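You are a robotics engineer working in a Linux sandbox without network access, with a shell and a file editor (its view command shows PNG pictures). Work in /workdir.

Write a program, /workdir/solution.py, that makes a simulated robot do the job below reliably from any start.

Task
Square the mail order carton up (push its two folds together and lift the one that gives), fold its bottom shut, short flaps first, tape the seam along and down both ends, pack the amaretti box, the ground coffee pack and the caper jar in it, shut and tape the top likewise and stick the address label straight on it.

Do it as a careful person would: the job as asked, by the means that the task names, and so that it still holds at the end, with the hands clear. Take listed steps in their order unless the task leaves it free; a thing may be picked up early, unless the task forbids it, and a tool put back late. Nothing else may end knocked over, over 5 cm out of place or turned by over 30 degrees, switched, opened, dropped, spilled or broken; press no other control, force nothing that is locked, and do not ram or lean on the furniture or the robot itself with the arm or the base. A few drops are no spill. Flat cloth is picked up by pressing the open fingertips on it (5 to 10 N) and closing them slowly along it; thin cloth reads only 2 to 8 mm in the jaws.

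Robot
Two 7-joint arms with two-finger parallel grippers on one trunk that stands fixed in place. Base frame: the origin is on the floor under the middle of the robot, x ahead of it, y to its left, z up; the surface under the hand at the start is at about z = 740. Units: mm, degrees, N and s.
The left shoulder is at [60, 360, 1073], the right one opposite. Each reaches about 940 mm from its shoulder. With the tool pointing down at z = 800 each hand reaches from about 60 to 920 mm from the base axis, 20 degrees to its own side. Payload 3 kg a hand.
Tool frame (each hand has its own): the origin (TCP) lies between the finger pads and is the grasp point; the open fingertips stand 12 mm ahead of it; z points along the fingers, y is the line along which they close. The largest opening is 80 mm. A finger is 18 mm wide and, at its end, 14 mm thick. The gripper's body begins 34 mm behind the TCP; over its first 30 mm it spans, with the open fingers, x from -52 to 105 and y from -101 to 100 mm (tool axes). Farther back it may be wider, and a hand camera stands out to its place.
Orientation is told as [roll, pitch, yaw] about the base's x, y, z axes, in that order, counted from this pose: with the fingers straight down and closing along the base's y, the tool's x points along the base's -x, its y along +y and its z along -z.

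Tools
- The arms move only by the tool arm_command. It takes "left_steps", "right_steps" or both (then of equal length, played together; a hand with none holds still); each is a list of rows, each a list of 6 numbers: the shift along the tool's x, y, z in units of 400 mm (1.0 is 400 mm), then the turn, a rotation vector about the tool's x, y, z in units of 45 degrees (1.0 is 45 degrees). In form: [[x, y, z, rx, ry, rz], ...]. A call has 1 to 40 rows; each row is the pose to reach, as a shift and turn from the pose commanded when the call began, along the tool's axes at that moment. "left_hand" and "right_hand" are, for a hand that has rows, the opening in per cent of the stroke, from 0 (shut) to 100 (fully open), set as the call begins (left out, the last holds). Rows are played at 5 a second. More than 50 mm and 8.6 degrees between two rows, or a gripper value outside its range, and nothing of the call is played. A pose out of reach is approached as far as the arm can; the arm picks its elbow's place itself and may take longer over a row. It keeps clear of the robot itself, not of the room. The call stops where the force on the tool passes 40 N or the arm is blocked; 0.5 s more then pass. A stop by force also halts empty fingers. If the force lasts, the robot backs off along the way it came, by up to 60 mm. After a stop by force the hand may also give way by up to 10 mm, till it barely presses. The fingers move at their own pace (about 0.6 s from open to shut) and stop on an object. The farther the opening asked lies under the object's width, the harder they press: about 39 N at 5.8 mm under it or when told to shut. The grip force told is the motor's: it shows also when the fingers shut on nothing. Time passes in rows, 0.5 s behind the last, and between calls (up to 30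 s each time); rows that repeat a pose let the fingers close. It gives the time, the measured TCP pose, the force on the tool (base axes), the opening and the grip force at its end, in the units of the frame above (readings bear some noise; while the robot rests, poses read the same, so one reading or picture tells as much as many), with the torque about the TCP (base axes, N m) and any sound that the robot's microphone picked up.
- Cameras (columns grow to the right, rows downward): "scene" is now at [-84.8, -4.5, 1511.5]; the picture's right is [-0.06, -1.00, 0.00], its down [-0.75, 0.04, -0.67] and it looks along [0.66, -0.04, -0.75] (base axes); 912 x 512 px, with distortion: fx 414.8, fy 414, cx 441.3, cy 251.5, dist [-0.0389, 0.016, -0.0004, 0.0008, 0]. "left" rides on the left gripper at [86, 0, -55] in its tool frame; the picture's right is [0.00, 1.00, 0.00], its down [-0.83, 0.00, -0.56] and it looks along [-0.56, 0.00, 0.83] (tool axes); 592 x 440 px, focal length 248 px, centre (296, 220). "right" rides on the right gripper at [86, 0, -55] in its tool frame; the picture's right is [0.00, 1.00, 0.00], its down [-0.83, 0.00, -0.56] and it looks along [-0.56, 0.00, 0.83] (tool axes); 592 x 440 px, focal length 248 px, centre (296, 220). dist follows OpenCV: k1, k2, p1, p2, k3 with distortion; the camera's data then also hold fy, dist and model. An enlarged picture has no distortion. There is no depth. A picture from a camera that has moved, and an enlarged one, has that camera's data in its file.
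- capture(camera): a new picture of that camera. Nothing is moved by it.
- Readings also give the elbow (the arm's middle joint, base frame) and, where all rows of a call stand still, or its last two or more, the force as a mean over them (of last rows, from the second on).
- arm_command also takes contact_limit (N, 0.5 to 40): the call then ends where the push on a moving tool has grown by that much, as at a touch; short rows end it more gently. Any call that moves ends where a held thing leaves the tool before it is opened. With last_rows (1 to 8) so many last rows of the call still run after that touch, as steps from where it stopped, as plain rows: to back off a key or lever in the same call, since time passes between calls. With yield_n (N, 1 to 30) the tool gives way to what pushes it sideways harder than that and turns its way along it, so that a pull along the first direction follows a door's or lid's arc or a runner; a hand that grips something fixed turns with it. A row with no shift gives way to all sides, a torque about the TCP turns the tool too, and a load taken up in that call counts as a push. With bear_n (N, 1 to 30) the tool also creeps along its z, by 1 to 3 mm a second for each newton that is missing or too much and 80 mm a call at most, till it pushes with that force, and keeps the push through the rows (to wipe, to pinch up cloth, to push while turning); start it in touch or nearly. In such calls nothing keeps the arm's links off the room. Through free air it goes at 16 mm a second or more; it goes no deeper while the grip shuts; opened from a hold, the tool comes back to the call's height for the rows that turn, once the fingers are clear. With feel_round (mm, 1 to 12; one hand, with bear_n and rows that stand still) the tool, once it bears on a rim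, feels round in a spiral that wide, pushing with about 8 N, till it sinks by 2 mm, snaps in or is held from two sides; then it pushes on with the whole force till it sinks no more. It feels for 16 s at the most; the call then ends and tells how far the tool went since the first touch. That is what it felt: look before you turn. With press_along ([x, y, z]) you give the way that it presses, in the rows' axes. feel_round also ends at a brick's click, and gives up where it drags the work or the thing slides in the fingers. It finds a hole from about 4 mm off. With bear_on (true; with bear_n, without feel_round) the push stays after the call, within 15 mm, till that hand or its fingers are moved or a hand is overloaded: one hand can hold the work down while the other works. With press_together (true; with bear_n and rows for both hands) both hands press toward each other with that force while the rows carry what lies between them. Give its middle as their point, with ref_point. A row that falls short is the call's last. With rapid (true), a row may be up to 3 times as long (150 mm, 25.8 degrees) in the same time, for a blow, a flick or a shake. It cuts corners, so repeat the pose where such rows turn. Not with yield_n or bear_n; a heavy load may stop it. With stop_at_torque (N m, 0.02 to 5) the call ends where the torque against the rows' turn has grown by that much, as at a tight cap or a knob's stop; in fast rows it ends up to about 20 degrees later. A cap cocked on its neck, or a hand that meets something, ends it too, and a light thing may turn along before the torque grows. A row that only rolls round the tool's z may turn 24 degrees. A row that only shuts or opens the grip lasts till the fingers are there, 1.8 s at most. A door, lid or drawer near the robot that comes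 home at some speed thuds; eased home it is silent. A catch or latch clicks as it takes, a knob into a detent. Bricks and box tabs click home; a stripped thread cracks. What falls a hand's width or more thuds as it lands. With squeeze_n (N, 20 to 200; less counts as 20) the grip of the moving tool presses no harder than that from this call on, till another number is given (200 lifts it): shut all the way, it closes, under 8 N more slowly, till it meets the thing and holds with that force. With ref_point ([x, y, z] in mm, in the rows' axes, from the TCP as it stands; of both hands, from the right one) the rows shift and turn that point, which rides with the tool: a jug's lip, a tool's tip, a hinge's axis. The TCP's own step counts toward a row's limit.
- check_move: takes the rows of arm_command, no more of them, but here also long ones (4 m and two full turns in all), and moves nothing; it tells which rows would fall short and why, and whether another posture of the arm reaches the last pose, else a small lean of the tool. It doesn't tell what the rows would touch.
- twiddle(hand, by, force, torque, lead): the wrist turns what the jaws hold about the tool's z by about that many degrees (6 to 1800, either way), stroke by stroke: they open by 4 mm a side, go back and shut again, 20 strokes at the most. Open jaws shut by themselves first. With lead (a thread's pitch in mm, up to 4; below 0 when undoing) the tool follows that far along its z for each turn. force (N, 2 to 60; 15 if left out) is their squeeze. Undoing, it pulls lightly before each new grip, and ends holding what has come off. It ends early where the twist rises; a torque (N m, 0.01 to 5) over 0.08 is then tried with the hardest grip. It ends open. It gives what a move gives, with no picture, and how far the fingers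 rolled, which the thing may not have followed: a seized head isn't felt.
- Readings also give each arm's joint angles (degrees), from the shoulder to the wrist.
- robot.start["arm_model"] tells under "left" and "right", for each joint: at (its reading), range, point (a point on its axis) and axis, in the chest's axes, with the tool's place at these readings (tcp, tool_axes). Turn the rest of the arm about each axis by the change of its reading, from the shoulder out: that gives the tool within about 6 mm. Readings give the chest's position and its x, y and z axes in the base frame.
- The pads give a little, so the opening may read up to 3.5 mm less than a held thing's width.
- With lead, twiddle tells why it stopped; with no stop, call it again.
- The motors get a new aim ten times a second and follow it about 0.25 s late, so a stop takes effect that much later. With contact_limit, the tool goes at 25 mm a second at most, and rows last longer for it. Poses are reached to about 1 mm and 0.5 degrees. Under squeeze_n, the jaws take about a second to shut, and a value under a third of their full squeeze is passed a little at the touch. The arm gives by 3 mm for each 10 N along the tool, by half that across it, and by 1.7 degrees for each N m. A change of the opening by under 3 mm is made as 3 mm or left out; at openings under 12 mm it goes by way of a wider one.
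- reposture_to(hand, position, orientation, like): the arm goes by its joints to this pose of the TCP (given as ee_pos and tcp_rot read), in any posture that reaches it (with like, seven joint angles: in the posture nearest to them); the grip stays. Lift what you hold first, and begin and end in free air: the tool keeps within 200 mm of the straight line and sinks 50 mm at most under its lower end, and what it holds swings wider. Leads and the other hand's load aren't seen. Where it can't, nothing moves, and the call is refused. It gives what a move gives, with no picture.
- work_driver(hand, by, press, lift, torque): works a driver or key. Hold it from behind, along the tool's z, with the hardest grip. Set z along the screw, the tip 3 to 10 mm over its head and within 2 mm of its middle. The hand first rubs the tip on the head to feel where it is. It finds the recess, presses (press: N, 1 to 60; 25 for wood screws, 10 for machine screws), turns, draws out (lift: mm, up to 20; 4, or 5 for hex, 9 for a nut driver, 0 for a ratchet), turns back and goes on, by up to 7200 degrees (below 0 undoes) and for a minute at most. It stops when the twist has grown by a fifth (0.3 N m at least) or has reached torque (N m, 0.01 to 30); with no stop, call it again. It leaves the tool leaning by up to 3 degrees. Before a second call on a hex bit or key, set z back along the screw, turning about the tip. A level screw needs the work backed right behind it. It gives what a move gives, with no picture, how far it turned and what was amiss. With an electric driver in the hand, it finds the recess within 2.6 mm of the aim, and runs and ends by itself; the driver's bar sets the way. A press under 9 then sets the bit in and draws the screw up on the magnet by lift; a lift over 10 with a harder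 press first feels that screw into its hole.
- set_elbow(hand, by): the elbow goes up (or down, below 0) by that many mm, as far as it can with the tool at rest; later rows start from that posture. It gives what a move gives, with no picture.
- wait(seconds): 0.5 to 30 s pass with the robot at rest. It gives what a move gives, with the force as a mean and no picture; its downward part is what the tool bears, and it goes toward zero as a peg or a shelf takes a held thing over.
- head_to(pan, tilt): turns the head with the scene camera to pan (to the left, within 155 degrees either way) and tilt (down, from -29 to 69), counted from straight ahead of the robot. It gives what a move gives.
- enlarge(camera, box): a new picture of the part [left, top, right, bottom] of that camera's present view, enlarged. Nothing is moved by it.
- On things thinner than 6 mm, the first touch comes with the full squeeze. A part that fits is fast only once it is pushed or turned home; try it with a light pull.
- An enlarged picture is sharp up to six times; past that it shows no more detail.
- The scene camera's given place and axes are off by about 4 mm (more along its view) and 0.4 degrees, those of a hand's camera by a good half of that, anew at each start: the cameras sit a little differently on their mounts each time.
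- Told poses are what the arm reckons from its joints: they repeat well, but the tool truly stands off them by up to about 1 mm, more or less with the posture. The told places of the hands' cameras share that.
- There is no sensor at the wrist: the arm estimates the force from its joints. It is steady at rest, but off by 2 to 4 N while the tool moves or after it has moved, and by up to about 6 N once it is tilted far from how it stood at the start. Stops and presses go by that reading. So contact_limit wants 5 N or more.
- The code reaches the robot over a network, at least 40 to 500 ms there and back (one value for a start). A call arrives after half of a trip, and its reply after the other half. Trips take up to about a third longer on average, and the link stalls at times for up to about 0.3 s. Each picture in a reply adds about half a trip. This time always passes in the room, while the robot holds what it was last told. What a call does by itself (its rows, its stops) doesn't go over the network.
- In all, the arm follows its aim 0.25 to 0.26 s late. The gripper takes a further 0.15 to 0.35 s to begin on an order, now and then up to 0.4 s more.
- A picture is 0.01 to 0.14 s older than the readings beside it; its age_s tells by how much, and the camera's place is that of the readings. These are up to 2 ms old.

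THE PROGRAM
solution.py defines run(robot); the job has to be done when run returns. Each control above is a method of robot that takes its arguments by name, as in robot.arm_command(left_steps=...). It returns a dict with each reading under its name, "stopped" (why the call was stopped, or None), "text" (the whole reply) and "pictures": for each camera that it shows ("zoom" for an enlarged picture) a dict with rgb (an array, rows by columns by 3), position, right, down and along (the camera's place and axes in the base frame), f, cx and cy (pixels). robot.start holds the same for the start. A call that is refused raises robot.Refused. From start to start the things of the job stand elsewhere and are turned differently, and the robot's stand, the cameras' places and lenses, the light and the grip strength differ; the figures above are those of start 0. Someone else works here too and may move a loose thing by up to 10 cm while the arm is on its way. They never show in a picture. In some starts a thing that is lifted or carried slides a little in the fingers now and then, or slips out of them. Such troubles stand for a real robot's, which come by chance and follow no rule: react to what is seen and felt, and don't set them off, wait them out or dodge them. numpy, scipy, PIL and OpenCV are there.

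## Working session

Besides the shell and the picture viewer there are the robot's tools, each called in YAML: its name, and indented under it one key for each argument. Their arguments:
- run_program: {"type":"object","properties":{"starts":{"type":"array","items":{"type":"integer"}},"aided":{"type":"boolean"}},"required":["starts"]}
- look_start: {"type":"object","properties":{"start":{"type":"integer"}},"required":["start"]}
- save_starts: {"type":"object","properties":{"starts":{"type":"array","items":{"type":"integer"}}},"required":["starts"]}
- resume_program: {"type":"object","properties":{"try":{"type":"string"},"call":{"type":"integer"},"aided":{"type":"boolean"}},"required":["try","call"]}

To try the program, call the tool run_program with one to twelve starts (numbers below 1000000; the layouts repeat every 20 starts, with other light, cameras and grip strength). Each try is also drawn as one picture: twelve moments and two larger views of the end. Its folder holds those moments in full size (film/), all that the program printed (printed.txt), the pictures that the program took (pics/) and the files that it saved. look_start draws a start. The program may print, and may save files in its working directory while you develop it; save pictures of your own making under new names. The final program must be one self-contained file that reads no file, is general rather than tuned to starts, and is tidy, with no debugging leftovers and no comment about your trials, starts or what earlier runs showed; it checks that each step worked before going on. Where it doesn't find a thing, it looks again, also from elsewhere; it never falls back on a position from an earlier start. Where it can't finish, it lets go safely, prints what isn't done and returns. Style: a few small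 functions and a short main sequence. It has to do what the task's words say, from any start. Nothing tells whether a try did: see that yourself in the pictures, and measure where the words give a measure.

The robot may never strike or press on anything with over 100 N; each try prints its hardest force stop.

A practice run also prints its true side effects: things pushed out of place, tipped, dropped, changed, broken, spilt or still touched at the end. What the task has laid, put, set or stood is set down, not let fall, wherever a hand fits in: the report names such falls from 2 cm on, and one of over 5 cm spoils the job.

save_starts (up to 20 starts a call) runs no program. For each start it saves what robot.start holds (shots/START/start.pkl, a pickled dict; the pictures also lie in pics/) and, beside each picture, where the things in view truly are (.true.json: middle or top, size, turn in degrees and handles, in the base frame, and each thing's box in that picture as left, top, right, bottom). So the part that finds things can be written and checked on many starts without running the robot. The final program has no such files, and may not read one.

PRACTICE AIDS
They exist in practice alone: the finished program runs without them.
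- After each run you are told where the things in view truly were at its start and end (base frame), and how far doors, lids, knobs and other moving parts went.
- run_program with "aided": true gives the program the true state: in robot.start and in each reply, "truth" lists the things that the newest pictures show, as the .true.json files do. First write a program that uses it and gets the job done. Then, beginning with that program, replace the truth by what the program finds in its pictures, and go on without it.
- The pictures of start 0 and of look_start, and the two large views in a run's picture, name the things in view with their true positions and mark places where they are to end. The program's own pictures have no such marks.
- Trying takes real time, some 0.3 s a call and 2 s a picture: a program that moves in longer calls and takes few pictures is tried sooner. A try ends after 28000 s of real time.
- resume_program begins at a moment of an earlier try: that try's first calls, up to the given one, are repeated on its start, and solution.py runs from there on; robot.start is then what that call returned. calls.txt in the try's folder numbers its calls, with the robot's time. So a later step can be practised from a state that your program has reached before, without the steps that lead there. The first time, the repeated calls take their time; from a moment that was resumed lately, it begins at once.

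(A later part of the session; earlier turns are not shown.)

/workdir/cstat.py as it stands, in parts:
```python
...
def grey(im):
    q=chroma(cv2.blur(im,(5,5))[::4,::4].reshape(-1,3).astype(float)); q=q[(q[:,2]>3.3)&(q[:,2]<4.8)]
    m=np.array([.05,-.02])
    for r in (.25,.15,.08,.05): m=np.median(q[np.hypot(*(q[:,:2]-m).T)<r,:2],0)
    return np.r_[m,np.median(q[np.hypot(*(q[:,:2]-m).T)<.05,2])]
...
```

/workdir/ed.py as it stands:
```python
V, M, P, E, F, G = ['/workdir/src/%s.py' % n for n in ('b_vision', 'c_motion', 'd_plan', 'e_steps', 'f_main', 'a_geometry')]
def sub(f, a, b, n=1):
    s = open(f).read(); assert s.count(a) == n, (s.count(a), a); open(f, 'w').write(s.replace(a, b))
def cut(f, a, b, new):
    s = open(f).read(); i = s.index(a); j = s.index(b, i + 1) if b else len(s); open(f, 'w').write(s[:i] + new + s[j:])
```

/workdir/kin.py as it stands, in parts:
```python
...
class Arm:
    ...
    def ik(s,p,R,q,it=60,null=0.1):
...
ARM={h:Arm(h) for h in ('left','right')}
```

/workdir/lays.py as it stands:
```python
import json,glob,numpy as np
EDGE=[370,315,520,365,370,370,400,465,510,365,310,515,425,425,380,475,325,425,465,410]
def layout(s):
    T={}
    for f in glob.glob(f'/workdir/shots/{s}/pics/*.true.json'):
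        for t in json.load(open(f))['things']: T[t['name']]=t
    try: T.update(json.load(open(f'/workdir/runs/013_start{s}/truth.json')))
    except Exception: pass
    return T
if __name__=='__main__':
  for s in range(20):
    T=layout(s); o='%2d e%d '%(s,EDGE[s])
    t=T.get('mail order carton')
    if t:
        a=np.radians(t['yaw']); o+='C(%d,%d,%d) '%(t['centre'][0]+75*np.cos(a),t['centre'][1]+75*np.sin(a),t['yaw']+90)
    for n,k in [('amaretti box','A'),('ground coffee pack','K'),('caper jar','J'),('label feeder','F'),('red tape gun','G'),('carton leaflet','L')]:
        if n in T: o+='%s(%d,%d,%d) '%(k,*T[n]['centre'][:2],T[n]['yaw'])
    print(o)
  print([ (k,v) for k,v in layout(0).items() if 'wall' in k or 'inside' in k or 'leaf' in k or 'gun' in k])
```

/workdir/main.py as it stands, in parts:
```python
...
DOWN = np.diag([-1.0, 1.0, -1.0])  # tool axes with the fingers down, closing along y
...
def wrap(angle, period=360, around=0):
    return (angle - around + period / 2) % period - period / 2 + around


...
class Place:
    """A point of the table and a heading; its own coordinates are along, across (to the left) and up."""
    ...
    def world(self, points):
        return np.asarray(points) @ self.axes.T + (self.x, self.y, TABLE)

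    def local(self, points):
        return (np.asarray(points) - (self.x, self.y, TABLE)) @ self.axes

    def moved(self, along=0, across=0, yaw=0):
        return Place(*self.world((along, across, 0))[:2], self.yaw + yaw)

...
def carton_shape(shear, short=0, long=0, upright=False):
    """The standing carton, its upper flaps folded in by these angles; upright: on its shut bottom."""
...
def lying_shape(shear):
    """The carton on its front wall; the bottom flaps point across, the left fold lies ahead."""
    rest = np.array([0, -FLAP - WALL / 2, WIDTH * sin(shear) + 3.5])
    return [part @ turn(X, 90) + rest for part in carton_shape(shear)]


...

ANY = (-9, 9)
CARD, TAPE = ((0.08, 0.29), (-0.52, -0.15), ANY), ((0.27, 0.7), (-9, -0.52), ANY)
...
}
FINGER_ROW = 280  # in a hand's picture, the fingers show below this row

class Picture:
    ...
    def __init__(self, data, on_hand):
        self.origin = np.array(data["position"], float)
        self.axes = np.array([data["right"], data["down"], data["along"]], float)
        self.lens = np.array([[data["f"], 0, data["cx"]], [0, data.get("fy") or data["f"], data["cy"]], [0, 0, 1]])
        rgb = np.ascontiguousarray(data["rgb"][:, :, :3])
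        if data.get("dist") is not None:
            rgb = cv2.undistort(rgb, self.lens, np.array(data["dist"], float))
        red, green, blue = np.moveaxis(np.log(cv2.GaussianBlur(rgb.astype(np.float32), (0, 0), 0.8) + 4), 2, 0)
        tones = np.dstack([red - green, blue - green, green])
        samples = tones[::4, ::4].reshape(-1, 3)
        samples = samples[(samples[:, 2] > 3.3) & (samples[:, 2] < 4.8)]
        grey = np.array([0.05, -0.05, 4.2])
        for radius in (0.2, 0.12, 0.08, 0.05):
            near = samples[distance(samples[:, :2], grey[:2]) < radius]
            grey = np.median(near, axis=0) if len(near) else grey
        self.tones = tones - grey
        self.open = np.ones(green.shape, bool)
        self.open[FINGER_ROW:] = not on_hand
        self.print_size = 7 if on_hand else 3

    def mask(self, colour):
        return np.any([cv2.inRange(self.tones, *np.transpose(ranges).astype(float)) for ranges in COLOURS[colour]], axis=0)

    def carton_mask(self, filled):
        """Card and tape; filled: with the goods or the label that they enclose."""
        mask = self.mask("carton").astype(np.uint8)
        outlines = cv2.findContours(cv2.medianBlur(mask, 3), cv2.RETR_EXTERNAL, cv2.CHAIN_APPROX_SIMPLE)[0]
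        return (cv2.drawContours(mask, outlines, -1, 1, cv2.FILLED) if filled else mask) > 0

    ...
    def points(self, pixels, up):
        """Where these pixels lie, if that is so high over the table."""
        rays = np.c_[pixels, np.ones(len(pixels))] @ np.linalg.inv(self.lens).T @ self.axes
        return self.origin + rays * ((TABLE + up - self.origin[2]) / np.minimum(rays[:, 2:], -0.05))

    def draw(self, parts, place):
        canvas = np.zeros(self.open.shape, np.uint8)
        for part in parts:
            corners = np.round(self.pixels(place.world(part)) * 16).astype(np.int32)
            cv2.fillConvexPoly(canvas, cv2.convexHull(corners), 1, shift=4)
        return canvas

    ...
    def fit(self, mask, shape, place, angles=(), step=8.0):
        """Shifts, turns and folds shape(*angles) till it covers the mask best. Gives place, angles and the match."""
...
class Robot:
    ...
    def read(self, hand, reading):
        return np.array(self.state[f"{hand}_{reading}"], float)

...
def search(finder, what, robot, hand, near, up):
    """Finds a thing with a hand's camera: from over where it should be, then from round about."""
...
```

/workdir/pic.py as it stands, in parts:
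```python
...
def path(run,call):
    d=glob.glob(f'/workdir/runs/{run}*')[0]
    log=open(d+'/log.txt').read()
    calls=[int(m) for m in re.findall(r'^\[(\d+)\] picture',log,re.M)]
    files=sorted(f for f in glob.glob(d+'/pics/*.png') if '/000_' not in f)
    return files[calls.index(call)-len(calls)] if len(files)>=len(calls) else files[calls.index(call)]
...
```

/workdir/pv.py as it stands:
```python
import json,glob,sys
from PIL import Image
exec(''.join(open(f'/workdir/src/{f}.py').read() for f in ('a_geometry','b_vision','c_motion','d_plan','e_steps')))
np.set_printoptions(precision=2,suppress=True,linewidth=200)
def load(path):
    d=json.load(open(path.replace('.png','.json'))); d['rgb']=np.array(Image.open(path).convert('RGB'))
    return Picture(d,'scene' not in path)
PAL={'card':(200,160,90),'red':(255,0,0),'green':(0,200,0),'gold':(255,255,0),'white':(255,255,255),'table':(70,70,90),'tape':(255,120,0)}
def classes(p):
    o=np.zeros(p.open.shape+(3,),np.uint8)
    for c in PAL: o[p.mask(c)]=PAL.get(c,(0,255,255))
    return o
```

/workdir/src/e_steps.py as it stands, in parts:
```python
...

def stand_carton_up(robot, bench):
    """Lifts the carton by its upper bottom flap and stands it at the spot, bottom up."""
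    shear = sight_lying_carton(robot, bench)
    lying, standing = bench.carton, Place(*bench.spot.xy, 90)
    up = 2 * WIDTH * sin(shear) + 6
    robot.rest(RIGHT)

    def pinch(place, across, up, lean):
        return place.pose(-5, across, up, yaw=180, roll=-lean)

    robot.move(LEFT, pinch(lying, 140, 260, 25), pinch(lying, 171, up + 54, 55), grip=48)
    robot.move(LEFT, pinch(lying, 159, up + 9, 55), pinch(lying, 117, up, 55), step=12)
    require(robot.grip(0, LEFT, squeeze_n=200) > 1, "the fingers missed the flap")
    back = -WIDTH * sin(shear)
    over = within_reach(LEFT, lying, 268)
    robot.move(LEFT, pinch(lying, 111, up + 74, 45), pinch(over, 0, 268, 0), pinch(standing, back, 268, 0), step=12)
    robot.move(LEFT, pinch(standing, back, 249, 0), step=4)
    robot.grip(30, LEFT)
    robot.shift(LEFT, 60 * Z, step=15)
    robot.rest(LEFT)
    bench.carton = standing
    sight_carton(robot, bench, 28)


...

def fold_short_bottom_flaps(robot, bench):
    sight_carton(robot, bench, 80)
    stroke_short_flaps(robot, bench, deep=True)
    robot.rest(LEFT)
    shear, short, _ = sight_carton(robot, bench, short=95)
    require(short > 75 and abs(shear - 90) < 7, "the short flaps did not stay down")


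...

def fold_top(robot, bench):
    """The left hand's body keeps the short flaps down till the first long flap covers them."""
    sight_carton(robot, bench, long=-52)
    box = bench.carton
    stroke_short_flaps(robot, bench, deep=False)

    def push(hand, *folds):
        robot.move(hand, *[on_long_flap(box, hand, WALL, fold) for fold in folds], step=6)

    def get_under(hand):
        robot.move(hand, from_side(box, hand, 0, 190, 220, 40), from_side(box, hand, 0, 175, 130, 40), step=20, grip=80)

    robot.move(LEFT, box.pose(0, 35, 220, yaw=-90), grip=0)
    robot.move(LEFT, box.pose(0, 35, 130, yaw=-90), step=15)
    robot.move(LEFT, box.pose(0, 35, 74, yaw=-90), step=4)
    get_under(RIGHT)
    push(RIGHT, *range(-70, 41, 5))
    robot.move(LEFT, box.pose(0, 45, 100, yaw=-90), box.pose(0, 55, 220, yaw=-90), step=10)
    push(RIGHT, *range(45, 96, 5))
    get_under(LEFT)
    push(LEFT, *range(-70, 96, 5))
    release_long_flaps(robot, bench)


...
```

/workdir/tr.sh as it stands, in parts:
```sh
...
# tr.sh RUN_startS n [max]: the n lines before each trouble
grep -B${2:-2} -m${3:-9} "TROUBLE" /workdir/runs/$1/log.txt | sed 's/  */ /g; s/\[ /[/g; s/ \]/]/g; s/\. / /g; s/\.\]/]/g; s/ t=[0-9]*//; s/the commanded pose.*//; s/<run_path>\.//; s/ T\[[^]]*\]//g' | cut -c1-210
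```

View /workdir/v/c.png

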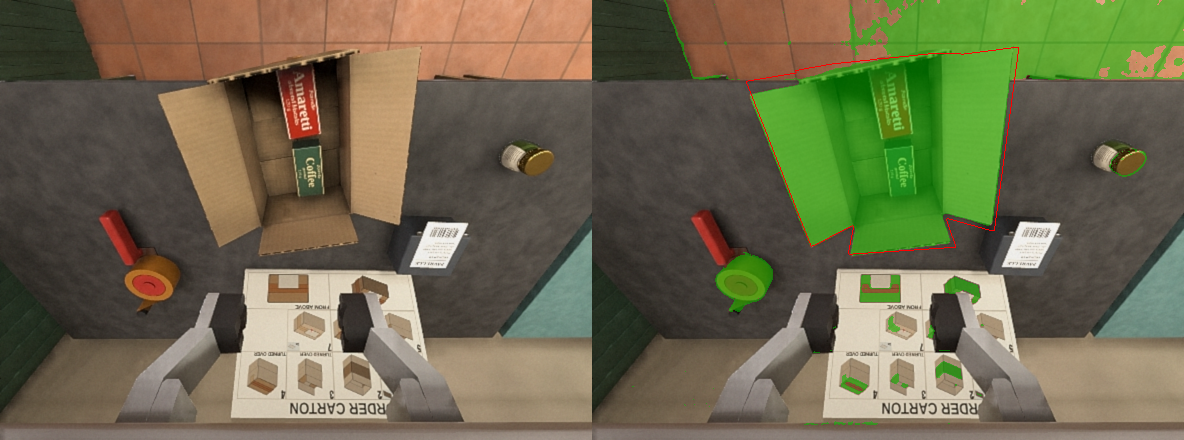

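View /workdir/v/m.png

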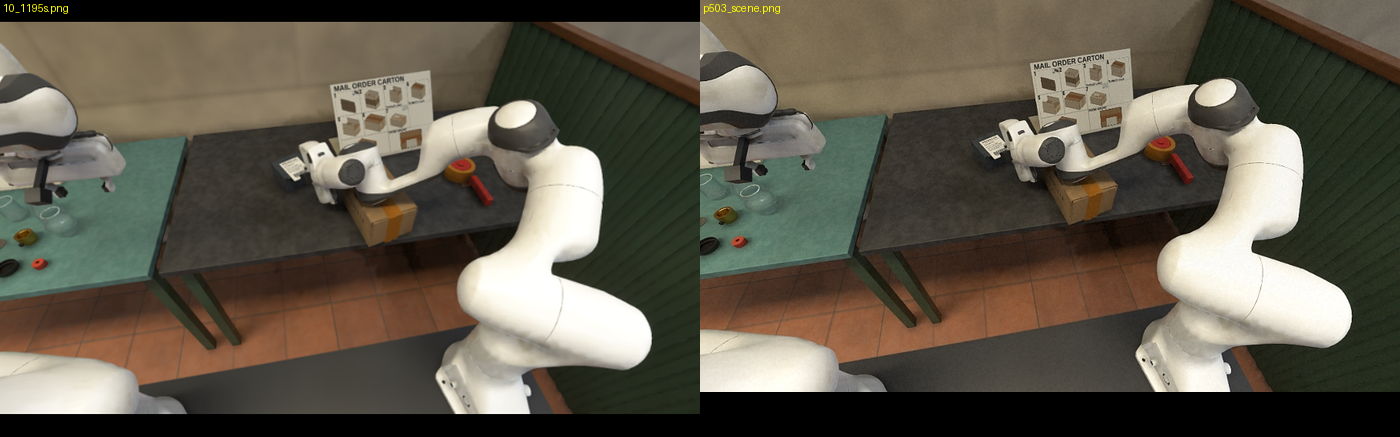

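```bash
cd /workdir && cat > t8.py <<'E'
from pv import *
from lays import EDGE
import re,os
rows=[]
for r in sorted(glob.glob('runs/06[5-9]_start*')+glob.glob('runs/07*_start*')):
    if not os.path.exists(r+'/log.txt'): continue
    log=open(r+'/log.txt').read(); s=int(r.split('start')[1])%20
    out=''
    for step,shape in (('fold_short_bottom_flaps',lambda a:carton_shape(*a)),('fold_top',lambda a:carton_shape(*a,True)),('stand_carton_up',lambda a:lying_shape(*a))):
        m=re.search(r'== %s\n.*?\[(\d+)\] picture right.*?saw carton \((\S+) (\S+) (\S+)\) \[(.*?)\]'%step,log,re.S)
        if not m or not os.path.exists(f'{r}/p{int(m[1]):03d}_right.png'): continue
        p=load(f'{r}/p{int(m[1]):03d}_right.png'); pl=Place(*map(float,m.groups()[1:4])); a=list(map(float,m[5].split()))
        d=p.draw(shape(a),pl); ins=(cv2.erode(d,np.ones((13,13)))>0)&p.open&p.mask('card'); 
        yy,xx=np.mgrid[:440,:592]; w=p.points(np.c_[xx.ravel(),yy.ravel()],0).reshape(440,592,3)
        fl=(w[...,0]<EDGE[s]-15)&(abs(w[...,1]-pl.y)<250)&(cv2.dilate(d,np.ones((31,31)))==0)&(p.tones[...,0]>0.15)
        S=p.tones[...,0]+p.tones[...,1]
        out+=' | c %5.2f %5.2f'%tuple(np.percentile(S[ins],[50,98]))
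        out+=' f %5.2f %5.2f r%4.2f in%3d'%(*np.percentile(S[fl],[2,50]),np.percentile(p.tones[...,0][fl],5),100*p.mask('carton')[fl].mean()) if fl.sum()>300 else ' '*26
    print(r[5:].replace('start','').ljust(7),out)
E
python3 t8.py
```

```text
065_1   
065_4    | c -0.10 -0.05                           | c -0.13 -0.10                          
065_5    | c -0.10 -0.03                           | c -0.10 -0.02                           | c -0.12 -0.09                          
065_6    | c -0.11 -0.02 f  0.10  0.16 r0.26 in 11 | c -0.13  0.03                           | c -0.14 -0.10                          
066_2    | c -0.12 -0.09 f  0.06  0.09 r0.27 in 35
066_5   
067_2   
067_25  
067_5   
067_7   
068_2   
068_25  
068_5   
069_10   | c -0.10 -0.03                           | c -0.11 -0.08                          
069_7   
069_8    | c -0.11 -0.04 f  0.05  0.08 r0.28 in 11 | c -0.13 -0.10 f  0.06  0.09 r0.27 in 44
069_9    | c -0.10 -0.04                           | c -0.11 -0.05                           | c -0.13 -0.11                          
070_11   | c -0.13 -0.03 f  0.04  0.06 r0.27 in 32 | c -0.16 -0.14 f  0.04  0.06 r0.26 in 78
070_12   | c -0.10 -0.02 f  0.08  0.12 r0.26 in 29 | c -0.11 -0.02 f  0.08  0.13 r0.27 in 18 | c -0.14 -0.12 f  0.06  0.09 r0.25 in 59
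070_13   | c -0.10 -0.03 f  0.08  0.12 r0.24 in 28 | c -0.10  0.08 f  0.07  0.12 r0.24 in 20 | c -0.14 -0.12                          
070_14   | c -0.16 -0.03 f  0.07  0.14 r0.29 in  2 | c -0.12  0.00                           | c -0.13 -0.10                          
070_15   | c -0.10 -0.02 f  0.05  0.09 r0.26 in 36 | c -0.14 -0.11 f  0.05  0.08 r0.26 in 65
070_16   | c -0.12 -0.02                           | c -0.14 -0.11                          
070_17   | c -0.09 -0.02 f  0.08  0.13 r0.27 in 27 | c -0.09 -0.01 f  0.08  0.12 r0.27 in 23 | c -0.12 -0.09 f  0.07  0.10 r0.26 in 42
070_7   
071_0   
072_0    | c -0.10 -0.03                           | c -0.13 -0.10                          
072_1    | c -0.10  0.00                           | c -0.14 -0.10                          
072_11   | c -0.14 -0.03 f  0.04  0.06 r0.27 in 27 | c -0.16 -0.13 f  0.04  0.07 r0.26 in 36
072_15   | c -0.10 -0.02 f  0.06  0.10 r0.26 in 36 | c -0.11 -0.03 f  0.06  0.10 r0.26 in 27 | c -0.14 -0.11 f  0.05  0.09 r0.26 in 45
072_16   | c -0.14 -0.03                           | c -0.14 -0.12                          
072_18   | c -0.11 -0.01 f  0.09  0.14 r0.26 in 29 | c -0.11 -0.07 f  0.07  0.10 r0.27 in 34
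072_19   | c -0.11 -0.03 f  0.07  0.13 r0.27 in 12 | c -0.14 -0.10 f  0.07  0.12 r0.26 in 23
072_7    | c -0.09 -0.00 f  0.08  0.12 r0.25 in 32 | c -0.11 -0.03 f  0.08  0.12 r0.25 in 22 | c -0.13 -0.10 f  0.08  0.10 r0.24 in 63
073_20   | c -0.10 -0.00                           | c -0.09  0.03                           | c -0.11 -0.08                          
073_21   | c -0.12 -0.02                           | c -0.12 -0.02                           | c -0.13 -0.10                          
073_22   | c -0.10 -0.03 f  0.07  0.09 r0.25 in 43 | c -0.13 -0.11 f  0.07  0.09 r0.25 in 47
073_23   | c -0.11 -0.04                           | c -0.11 -0.01                           | c -0.13 -0.10                          
073_31   | c -0.12 -0.04 f  0.06  0.08 r0.27 in 27 | c -0.12 -0.02 f  0.06  0.09 r0.27 in 14 | c -0.15 -0.12 f  0.06  0.08 r0.27 in 39
073_36   | c -0.10 -0.03                           | c -0.11 -0.01                           | c -0.14 -0.11                          
073_38   | c -0.12 -0.01 f  0.08  0.12 r0.26 in 36 | c -0.09  0.09 f  0.08  0.13 r0.27 in 19 | c -0.12 -0.09 f  0.07  0.10 r0.26 in 46
073_39   | c -0.11 -0.03 f  0.07  0.12 r0.29 in  4 | c -0.11 -0.02 f  0.07  0.12 r0.28 in  9 | c -0.13 -0.09 f  0.06  0.12 r0.28 in  9
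```

```bash
cd /workdir && python3 - <<'E'
from ed import *
cut(V,'ANY = (-9, 9)','FINGER_ROW','''# A colour is a list of blocks in log(red/green), log(blue/green), log(brightness) and the first two's sum,
# each counted from the table's grey.
ANY = (-9, 9)
CARD, TAPE = ((0.08, 0.3), (-0.52, -0.15), ANY, (-9, 0.015)), ((0.27, 0.7), (-9, -0.52), ANY, ANY)
COLOURS = {
    "card": [CARD],
    "tape": [TAPE],
    "carton": [CARD, TAPE],
    "red": [((0.9, 9), ANY, ANY, ANY), ((0.55, 9), (-0.45, 9), ANY, ANY), ((0.2, 9), (-0.07, 9), (0, 9), ANY)],
    "green": [((-9, -0.13), (-0.6, 0.1), ANY, ANY)],
    "gold": [((0.08, 0.36), (-9, -0.52), ANY, ANY)],
    "white": [((-0.12, 0.12), (-0.2, 0.15), (0.72, 9), ANY)],
    "table": [((-0.08, 0.08), (-0.1, 0.1), (-0.7, 0.6), ANY)],
}
''')
sub(V,'''tones = np.dstack([red - green, blue - green, green])
        samples = tones[::4, ::4].reshape(-1, 3)''','''tones = np.dstack([red - green, blue - green, green, red + blue - 2 * green])
        samples = tones[::4, ::4].reshape(-1, 4)''')
sub(V,'grey = np.array([0.05, -0.05, 4.2])','grey = np.array([0.05, -0.05, 4.2, 0])')
E
cat > tv4.py <<'E'
# carton fits on logged pictures: error against the truth, by step
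from pv import *
import re,os,collections
R=collections.defaultdict(list)
for r in sorted(glob.glob(sys.argv[1])):
    log=open(r+'/log.txt').read()
    for part in log.split('\n== ')[1:]:
        step=part.split('\n')[0]
        if step not in ('pack_goods','fold_top','tape_top','tape_bottom','fold_long_bottom_flaps','fold_short_bottom_flaps'): continue
        for m in list(re.finditer(r'\[(\d+)\] picture right [^\n]*C\[\s*(\S+)\s+(\S+)\s+\S+\s*\] yaw (\S+)[^\n]*\n\s+saw carton \((\S+) (\S+) (\S+)\) \[(.*?)\]',part))[:1]:
            t=Place(*map(float,m.groups()[1:4])); old=Place(*map(float,m.groups()[4:7])); up=step in ('pack_goods','fold_top','tape_top')
            p=load(f'{r}/p{int(m[1]):03d}_right.png'); g={'pack_goods':(0,-52),'fold_top':(0,-52),'tape_top':(90,40),'tape_bottom':(90,40),'fold_long_bottom_flaps':(95,0),'fold_short_bottom_flaps':(0,0)}[step]
            import pickle; ce=pickle.load(open(r+'/after_make_room.pkl','rb'))['camera_error']['right']; p.origin-=DOWN@ce
            mask=p.carton_mask(up); s0=t.moved(-6,4,2)
            a=p.fit(mask,lambda *v:carton_shape(*v,up),s0,(90,*g),step=16); b=p.fit(mask,lambda *v:carton_shape(90,*v,up),s0,g,step=16)
            R[step].append([np.r_[t.local(q.world(0*Z))[:2],wrap(q.yaw-t.yaw,180)] for q in (old,a[0],b[0])])
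for k,v in R.items():
    v=np.array(v); print(k,len(v))
    for i,n in enumerate(('old','floor','fixed')): print('  ',n,'mean',v[:,i].mean(0),'sd',v[:,i].std(0),'max',abs(v[:,i]).max(0))
E
python3 tv4.py 'runs/07[23]_start*'
```

```text
fold_short_bottom_flaps 16
   old mean [ 0.01 -1.83  0.14] sd [2.83 2.27 0.32] max [8.87 7.98 0.9 ]
   floor mean [ 2.54 -1.77  0.37] sd [5.3  2.21 0.32] max [21.26  7.47  1.1 ]
   fixed mean [ 3.33 -3.08 -0.6 ] sd [2.55 3.16 1.31] max [ 7.66 12.25  5.2 ]
fold_long_bottom_flaps 16
   old mean [ 0.13 -2.3   0.07] sd [2.22 2.37 0.35] max [7.77 7.75 0.9 ]
   floor mean [ 1.02 -2.16  0.53] sd [0.81 2.23 0.32] max [2.15 7.49 1.4 ]
   fixed mean [ 0.99 -2.43 -0.09] sd [0.85 2.27 0.32] max [2.24 7.73 0.5 ]
tape_bottom 16
   old mean [0.43 0.57 0.22] sd [1.31 1.05 0.31] max [3.28 2.2  0.9 ]
   floor mean [1.02 0.47 0.27] sd [0.87 1.1  0.39] max [2.09 2.33 0.8 ]
   fixed mean [ 0.93  0.31 -0.18] sd [0.9  1.15 0.45] max [1.96 2.31 1.  ]
pack_goods 10
   old mean [-0.7  -0.04 -0.42] sd [4.49 1.01 0.78] max [12.65  1.79  1.9 ]
   floor mean [ 1.86 -0.65  0.47] sd [1.03 1.21 0.31] max [3.98 2.93 0.8 ]
   fixed mean [ 1.58 -0.32  1.01] sd [0.9  1.34 0.36] max [3.31 2.53 1.4 ]
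fold_top 9
   old mean [ 1.39 -0.38 -0.29] sd [2.26 0.76 0.73] max [4.3  2.12 2.  ]
   floor mean [ 2.32 -0.91  0.3 ] sd [1.46 1.14 0.35] max [4.02 2.49 0.8 ]
   fixed mean [ 1.92 -0.69  1.17] sd [1.35 1.02 0.57] max [3.54 2.01 2.  ]
tape_top 9
   old mean [0.17 1.37 0.48] sd [1.01 0.96 0.41] max [1.91 2.98 1.  ]
   floor mean [0.87 1.11 0.77] sd [0.71 1.09 0.36] max [1.82 2.91 1.4 ]
   fixed mean [0.53 1.09 1.03] sd [0.56 1.1  0.34] max [1.36 3.03 1.7 ]
```

```bash
cd /workdir && cat >> tv4.py <<'E'
E
sed -i "s/            R\[step\].append/            if max(abs(t.local(a[0].world(0*Z))[:2]))>4.5: print(r,step,m[1],t,t.local(a[0].world(0*Z))[:2],a[1],round(a[2],2),ce)\n            R[step].append/" tv4.py; python3 tv4.py 'runs/07[23]_start*' | grep runs
```

```text
runs/072_start18 fold_short_bottom_flaps 119 Place(x=569.5, y=-151.5, yaw=21.8) [4.82 0.75] [81.    2.85 -0.45] 0.84 [1.4  1.36 0.  ]
runs/073_start21 fold_long_bottom_flaps 162 Place(x=497.5, y=-228.0, yaw=20.5) [ 0.8  -4.95] [ 87.3  100.1   -5.55] 0.94 [4.47 4.07 0.  ]
runs/073_start22 fold_short_bottom_flaps 146 Place(x=614.0, y=-111.0, yaw=15.0) [-1.83 -7.47] [88.05 78.6  -5.7 ] 0.92 [-3.34 -1.59  0.  ]
runs/073_start22 fold_long_bottom_flaps 148 Place(x=614.0, y=-111.0, yaw=15.0) [-0.8  -7.49] [88.2  99.65 -6.15] 0.93 [-3.34 -1.59  0.  ]
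runs/073_start31 fold_short_bottom_flaps 151 Place(x=611.5, y=-111.5, yaw=17.9) [21.26 -2.7 ] [73.2 15.6 -4.2] 0.85 [-0.76  1.    0.  ]
runs/073_start38 fold_short_bottom_flaps 115 Place(x=566.0, y=-155.0, yaw=22.7) [ 6.84 -3.54] [80.25  9.   -1.2 ] 0.71 [-0.35  2.4   0.  ]
```

```bash
cd /workdir && cat > t7.py <<'E'
from pv import *
o=[]
for f in ('073_start38/p115_right','073_start31/p151_right'):
    p=load(f'runs/{f}.png'); im=np.array(Image.open(f'runs/{f}.png').convert('RGB'))
    m=p.mask('carton'); q=im.copy(); q[m]=q[m]//2+np.array([0,100,0],np.uint8); o.append(np.hstack([im,q])[:300])
    for y in (110,130,150,170,190): print([p.tones[y,x].round(2).tolist() for x in (280,310)])
Image.fromarray(np.vstack(o)).save('v/c.png')
E
python3 t7.py; grep -A1 "^\[115\] pic" runs/073_start38/log.txt | cut -c1-170;  grep -A1 "^\[151\] pic" runs/073_start31/log.txt | cut -c1-170
```

```text
[[0.05000000074505806, -0.10000000149011612, -0.7099999785423279, -0.05999999865889549], [0.029999999329447746, -0.09000000357627869, -0.8500000238418579, -0.05999999865889549]]
[[0.009999999776482582, -0.07999999821186066, -0.4000000059604645, -0.05999999865889549], [0.019999999552965164, -0.09000000357627869, -0.5799999833106995, -0.07999999821186066]]
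[[0.009999999776482582, -0.07999999821186066, -0.5099999904632568, -0.07000000029802322], [0.019999999552965164, -0.05999999865889549, -0.5099999904632568, -0.03999999910593033]]
[[0.20000000298023224, -0.3400000035762787, -0.25999999046325684, -0.15000000596046448], [0.17000000178813934, -0.27000001072883606, -0.23999999463558197, -0.10000000149011612]]
[[0.1899999976158142, -0.3199999928474426, -0.15000000596046448, -0.14000000059604645], [0.17000000178813934, -0.27000001072883606, 0.05999999865889549, -0.10000000149011612]]
[[0.03999999910593033, -0.11999999731779099, -0.6800000071525574, -0.07999999821186066], [0.029999999329447746, -0.05999999865889549, -0.6800000071525574, -0.029999999329447746]]
[[0.009999999776482582, -0.05999999865889549, -0.4699999988079071, -0.03999999910593033], [0.029999999329447746, -0.09000000357627869, -0.5699999928474426, -0.05999999865889549]]
[[0.009999999776482582, -0.07999999821186066, -0.550000011920929, -0.07000000029802322], [0.03999999910593033, -0.07999999821186066, -0.5299999713897705, -0.03999999910593033]]
[[0.12999999523162842, -0.20999999344348907, -0.6399999856948853, -0.07000000029802322], [0.1599999964237213, -0.3100000023841858, -0.3700000047683716, -0.15000000596046448]]
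[[0.17000000178813934, -0.3100000023841858, -0.2800000011920929, -0.14000000059604645], [0.17000000178813934, -0.30000001192092896, -0.0, -0.12999999523162842]]
[115] picture right bbf=-4 btf=0 bw=99 fbf=0 ftf=1 lbf=0 lw=80 rbf=0 rtf=0 rw=80 C[ 566. -155.  871.] yaw 22.7 
   saw carton (565.5 -158.8 23.1) [82.4  3.1 -1.2]  match 0.78
[151] picture right bbf=-4 btf=0 bw=102 fbf=0 ftf=1 lbf=0 lw=77 rbf=0 rtf=0 rw=77 C[ 611.5 -111.5  871. ] yaw 17.9 
   saw carton (611.0 -114.2 18.1) [78.8  0.1 -2.7]  match 0.88
```

View /workdir/v/c.png

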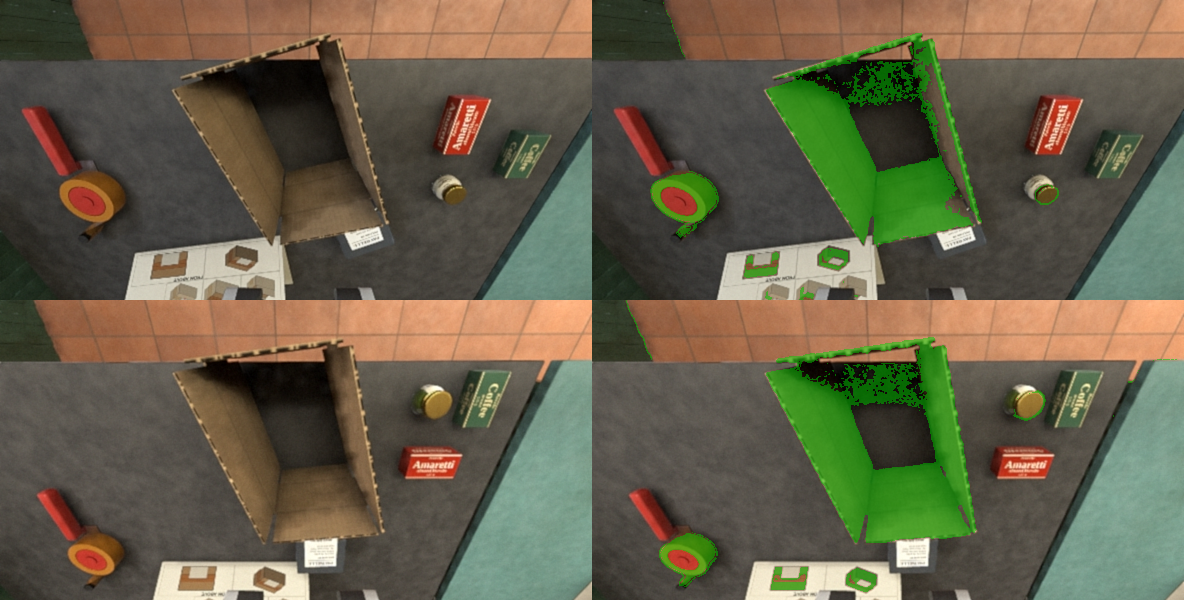

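```bash
cd /workdir && cat > tv5.py <<'E'
# benchmark of carton sightings: python3 tv5.py 'glob' variant...
from pv import *
import re,os,collections,pickle,multiprocessing as mp
near=lambda v,o:min(o,key=lambda x:abs(x-v))
def cases(pat):
    for r in sorted(glob.glob(pat)):
        if not os.path.exists(r+'/after_make_room.pkl'): continue
        log=open(r+'/log.txt').read(); ce=pickle.load(open(r+'/after_make_room.pkl','rb'))['camera_error']['right']; seen=set()
        for part in log.split('\n== ')[1:]:
            step=part.split('\n')[0]
            for m in re.finditer(r'\[(\d+)\] picture right [^\n]*C\[\s*(\S+)\s+(\S+)\s+(\S+)\s*\] yaw (\S+)[^\n]*\n\s+saw carton \((\S+) (\S+) (\S+)\) \[(.*?)\]',part):
                a=list(map(float,m[9].split())); t=Place(float(m[2]),float(m[3]),wrap(float(m[5]),180,float(m[8]))); z=float(m[4]); up=790<z<805 and len(a)==3
                if len(a)==1:
                    if step=='turn_over': continue
                    kind='lying%d'%near(a[0],(2,30)); g=None
                else: g=(90 if up else near(a[0],(28,80,90)),0 if a[1]<50 else 92,near(a[2],(0,40,-52,90))); kind='%s %d %d %d'%('UP' if up else 'dn',*g)
                if kind in seen: continue
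                seen.add(kind); yield r,int(m[1]),kind,t,g,up,ce
def work(c):
    r,n,kind,t,g,up,ce=c; p=load(f'{r}/p{n:03d}_right.png'); p.origin-=DOWN@ce; out=[]; open0=p.open.copy()
    for v in sys.argv[2:]:
        p.open=open0.copy(); T=p.tones
        if v=='now': mask=None
        else:
            lim,dark=map(float,v.split(',')); COLOURS['carton']=[CARD,TAPE,((0.08,0.29),(-0.52,-0.15),(-9,lim),ANY)]
            p.open&=T[...,2]>dark
        mask=p.carton_mask(up); s0=t.moved(-7,5,2)
        fits=[p.fit(mask,lambda *a:carton_shape(*a,up),s0,g,step=16)] if g else [p.fit(mask,lying_shape,s0,[x],step=16) for x in (2,20,35)]
        q,a,mt=max(fits,key=lambda f:f[2]); out.append(np.r_[t.local(q.world(0*Z))[:2],wrap(q.yaw-t.yaw,180),mt])
    return kind,out,r,n
if __name__=='__main__':
    R=collections.defaultdict(list)
    for kind,out,r,n in mp.Pool(2).imap(work,list(cases(sys.argv[1]))): R[kind].append((out,r[5:]+':%d'%n))
    for k in sorted(R):
        v=np.array([x[0] for x in R[k]]); print(k,len(v))
        for i,n in enumerate(sys.argv[2:]):
            e=v[:,i]; print('  %-9s mean %4.1f %4.1f %4.1f | max %4.1f %4.1f %4.1f | match min %.2f  worst %s'%(n,*e.mean(0)[:3],*abs(e).max(0)[:3],e[:,3].min(),R[k][np.hypot(e[:,0],e[:,1]).argmax()][1]))
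E
time timeout 560 python3 tv5.py 'runs/073_start*' 0.2,-9 0.2,-0.6 0.2,-0.8
```

```text
UP 90 0 -52 8
  0.2,-9    mean  1.2 -0.1  0.2 | max  3.1  2.1  0.8 | match min 0.95  worst 073_start23:254
  0.2,-0.6  mean  1.2 -0.2  0.3 | max  3.1  2.1  0.8 | match min 0.95  worst 073_start23:254
  0.2,-0.8  mean  1.0 -0.0  0.2 | max  3.1  2.1  0.8 | match min 0.95  worst 073_start23:254
UP 90 0 0 8
  0.2,-9    mean -0.6  0.1  0.2 | max  2.5  1.8  0.8 | match min 0.91  worst 073_start23:247
  0.2,-0.6  mean  2.4  0.1  0.2 | max  5.6  1.8  0.7 | match min 0.90  worst 073_start20:235
  0.2,-0.8  mean -0.1  0.1  0.2 | max  4.2  1.8  0.7 | match min 0.90  worst 073_start21:293
UP 90 92 40 7
  0.2,-9    mean  0.9  1.0  0.6 | max  1.6  2.9  1.4 | match min 0.95  worst 073_start23:363
  0.2,-0.6  mean  0.9  1.0  0.5 | max  1.6  2.9  0.8 | match min 0.95  worst 073_start23:363
  0.2,-0.8  mean  0.9  1.0  0.6 | max  1.6  2.9  1.4 | match min 0.95  worst 073_start23:363
UP 90 92 90 7
  0.2,-9    mean  0.2  0.3  0.2 | max  1.4  1.8  0.5 | match min 0.97  worst 073_start23:459
  0.2,-0.6  mean  0.2  0.3  0.3 | max  1.3  1.8  0.5 | match min 0.97  worst 073_start23:459
  0.2,-0.8  mean  0.2  0.3  0.2 | max  1.4  1.8  0.5 | match min 0.97  worst 073_start23:459
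dn 28 0 0 8
  0.2,-9    mean -2.2 -2.4  1.4 | max  4.8  3.3  2.0 | match min 0.95  worst 073_start22:108
  0.2,-0.6  mean -2.5 -2.5  1.2 | max  6.8  3.9  2.0 | match min 0.96  worst 073_start22:108
  0.2,-0.8  mean -2.3 -2.5  1.3 | max  4.8  3.9  2.0 | match min 0.96  worst 073_start22:108
dn 80 0 0 7
  0.2,-9    mean  1.3 -2.1  0.4 | max  9.2  4.6  0.8 | match min 0.71  worst 073_start38:115
  0.2,-0.6  mean  2.6 -1.8  0.5 | max  7.2  4.2  0.8 | match min 0.78  worst 073_start38:115
  0.2,-0.8  mean  1.4 -1.9  0.5 | max  7.2  4.1  1.4 | match min 0.78  worst 073_start38:115
dn 90 0 0 8
  0.2,-9    mean  0.2 -3.1  0.3 | max  2.8  4.7  0.8 | match min 0.80  worst 073_start23:94
  0.2,-0.6  mean  0.3 -2.5  0.2 | max  2.6  5.1  0.8 | match min 0.82  worst 073_start21:137
  0.2,-0.8  mean  0.2 -2.5  0.3 | max  2.7  4.8  1.1 | match min 0.82  worst 073_start23:94
dn 90 92 0 8
  0.2,-9    mean  0.8 -3.6  0.5 | max  1.7  7.5  1.1 | match min 0.88  worst 073_start22:146
  0.2,-0.6  mean  0.9 -3.2  0.5 | max  2.7  7.5  1.1 | match min 0.90  worst 073_start22:146
  0.2,-0.8  mean  0.9 -3.4  0.6 | max  2.7  8.0  1.1 | match min 0.90  worst 073_start22:146
dn 90 92 40 8
  0.2,-9    mean  0.9  0.4  0.3 | max  3.0  2.7  0.8 | match min 0.92  worst 073_start23:127
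  0.2,-0.6  mean  1.1  0.4  0.4 | max  2.4  1.6  0.8 | match min 0.95  worst 073_start23:127
  0.2,-0.8  mean  1.2  0.4  0.4 | max  2.6  1.8  0.8 | match min 0.95  worst 073_start23:127
dn 90 92 90 8
  0.2,-9    mean -0.0  0.1  0.6 | max  1.5  1.8  1.0 | match min 0.97  worst 073_start23:220
  0.2,-0.6  mean -0.0  0.1  0.6 | max  1.5  1.8  1.0 | match min 0.97  worst 073_start23:220
  0.2,-0.8  mean -0.0  0.1  0.6 | max  1.5  1.8  1.0 | match min 0.97  worst 073_start23:220
lying2 1
  0.2,-9    mean -0.2  0.4  0.2 | max  0.2  0.4  0.2 | match min 0.98  worst 073_start20:35
  0.2,-0.6  mean -0.2  0.4  0.2 | max  0.2  0.4  0.2 | match min 0.98  worst 073_start20:35
  0.2,-0.8  mean -0.2  0.4  0.2 | max  0.2  0.4  0.2 | match min 0.98  worst 073_start20:35
lying30 1
  0.2,-9    mean  2.8  0.5  0.0 | max  2.8  0.5  0.0 | match min 0.97  worst 073_start20:49
  0.2,-0.6  mean  2.8  0.5  0.2 | max  2.8  0.5  0.2 | match min 0.97  worst 073_start20:49
  0.2,-0.8  mean  2.8  0.5  0.0 | max  2.8  0.5  0.0 | match min 0.97  worst 073_start20:49
real	0m16.551s
user	0m32.152s
sys	0m0.382s
```

```bash
cd /workdir && for r in runs/07[023]_start*; do l=$(grep "peel_label" $r/log.txt | sed -n '1p;3p' | sed 's/  */ /g; s/.* r p/p/; s/ F.* e/ e/' | tr '\n' ' '); c=$(grep -B3 -m1 "peel_label" $r/log.txt | grep -o "C\[.*\] yaw [0-9.]*" | tail -1); [ -n "$l" ] && echo "${r#runs/} $l $c"; done | cut -c1-190; cat > t9.py <<'E'
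from pv import *
from kin import ARM
a=ARM['right']
for lab in (Place(790,-16,25),Place(896,-59,2),Place(682,85,11),Place(597,54,-14),Place(803,166,-2)):
  for pitch in (-55,-45):
    pose=lab.pose(-55,0,77,yaw=90,pitch=pitch); out=[]
    for q3 in (-90,-60,-30,0,30,60,90):
        q,e,P=a.ik(*pose,[30-q3*.7,30,q3,90,0,60,-90],150,0.0)
        out.append((P[3][2],e,q,P))
    out=[o for o in out if o[1]<1]; out.sort(key=lambda o:-o[0])
    print(lab,pitch)
    for o in out[:1]+out[-1:]: print('   elbow',o[3][3].round(),'wrist',o[3][4].round(),o[2].round())
E
python3 t9.py
```

```text
070_start12 p[689.1 60.9 889.4] r[-55 0 67] e1239  p[744. 37.4 815.5] r[-55 0 67] e1172   
070_start13 p[641.3 122.1 890. ] r[-55 0 74] e1245  p[698.4 105.3 816.5] r[-55 0 74] e1176   
070_start14 p[524.7 90.1 890.6] r[-55 0 90] e1315  p[584.2 89.9 817.9] r[-55 0 90] e1256   
070_start17 p[502.2 120. 889.9] r[-55 0 60] e1278  p[555. 90. 816.8] r[-55 0 60] e1238   
072_start15 p[672.4 -0.6 891. ] r[-55 0 97] e1290  p[734.1 5.7 816.4] r[-55 0 97] e1210   C[ 625.5 -246.5  797. ] yaw 23.9
072_start7 p[678.5 -38.8 891.2] r[-55 0 99] e1294  p[738.3 -30. 818.1] r[-55 0 99] e1217   
073_start20 p[611.7 62.8 890. ] r[-55 0 81] e1290  p[671.1 53.2 817.9] r[-55 0 81] e1225   
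073_start21 p[487.1 81.8 889.9] r[-55 0 76] e1222  p[544.9 67.2 817.6] r[-55 0 76] e1165   C[ 503.  -226.5  797. ] yaw 16.9
073_start23 p[569.1 67.5 889.9] r[-55 0 100] e1313  p[628.1 78.3 817.4] r[-55 0 100] e1244   C[ 562. -160.  797.] yaw 14.5
073_start31 p[780.9 -62.5 890.4] r[-55 0 92] e1175  p[840.4 -58.9 816.6] r[-55 0 92] e1122   
073_start36 p[532.1 183.9 892.9] r[-55 0 70] e1250  p[588.9 163.7 819.4] r[-55 0 70] e1198   C[ 552.5 -165.   797. ] yaw 16.6
073_start38 p[685.4 -64.7 891.6] r[-55 0 115] e1177  p[686.6 -65.3 888.8] r[-55 0 115] e1183   C[ 580.5 -259.   797. ] yaw 11.4
073_start39 p[621.3 32.9 889. ] r[-55 0 71] e1137  p[677.6 12.5 816.6] r[-55 0 71] e1090   
Place(x=790, y=-16, yaw=25) -55
   elbow [ 337. -229. 1185.] wrist [ 541. -132.  864.] [ 25.  55.   0. 102.   1. -32. -90.]
   elbow [ 336. -227. 1185.] wrist [ 541. -133.  864.] [ 26.  55.  -1. 102.  -0. -32. -89.]
Place(x=790, y=-16, yaw=25) -45
   elbow [ 329. -232. 1207.] wrist [ 551. -127.  901.] [ 26.  51.  -0. 102.   1. -18. -90.]
   elbow [ 334. -241. 1206.] wrist [541. -95. 906.] [  21.   52.    9.  101.   20.  -19. -113.]
Place(x=896, y=-59, yaw=2) -55
   elbow [ 316. -160. 1107.] wrist [ 651. -145.  902.] [ 48.  73. -42.  77. -14. -10. -28.]
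   elbow [ 308. -149. 1094.] wrist [625. -97. 868.] [ 49.  74. -35.  75.  29.  -9. -71.]
Place(x=896, y=-59, yaw=2) -45
   elbow [ 345. -218. 1144.] wrist [ 671. -146.  937.] [ 31.  63. -18.  73. -39.   4. -25.]
   elbow [ 313. -158. 1116.] wrist [635. -87. 903.] [ 46.  70. -32.  74.  30.   3. -78.]
Place(x=682, y=85, yaw=11) -55
   elbow [ 159.  -60. 1157.] wrist [430. -15. 876.] [ 82.  64. -42. 109.  25. -20. -55.]
   elbow [ 146.  -53. 1146.] wrist [454. -39. 903.] [ 86.  68. -52. 111.   1. -20. -27.]
Place(x=682, y=85, yaw=11) -45
   elbow [ 192.  -89. 1200.] wrist [502. -40. 965.] [ 76.  57. -48. 106. -43. -11.   1.]
   elbow [ 181.  -82. 1195.] wrist [437.  -2. 907.] [ 76.  56. -36. 109.  24. -11. -64.]
Place(x=597, y=54, yaw=-14) -55
   elbow [ 205. -146. 1272.] wrist [403.  44. 991.] [ 59.  38. -11. 111. -86.  42.  50.]
   elbow [  10.  -39. 1108.] wrist [343.  32. 912.] [112.  77. -62. 117.  26.  11. -19.]
Place(x=597, y=54, yaw=-14) -45
   elbow [ 219. -163. 1279.] wrist [ 423.   27. 1003.] [ 54.  36.  -8. 111. -77.  35.  39.]
   elbow [  45.  -46. 1162.] wrist [355.  34. 935.] [106.  66. -57. 117.  26.  12. -28.]
Place(x=803, y=166, yaw=-2) -55
   elbow [ 288. -127. 1094.] wrist [582.  86. 944.] [ 51.  72. -20.  55. -55.  27.   7.]
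   elbow [ 229.  -83. 1032.] wrist [551.  99. 899.] [ 72.  91. -63.  58.  25.  20. -30.]
Place(x=803, y=166, yaw=-2) -45
   elbow [ 305. -145. 1094.] wrist [590.  86. 955.] [ 43.  72.  -5.  51. -51.  33.  -8.]
   elbow [ 247.  -93. 1052.] wrist [560. 106. 924.] [ 67.  85. -53.  54.  25.  27. -39.]
```

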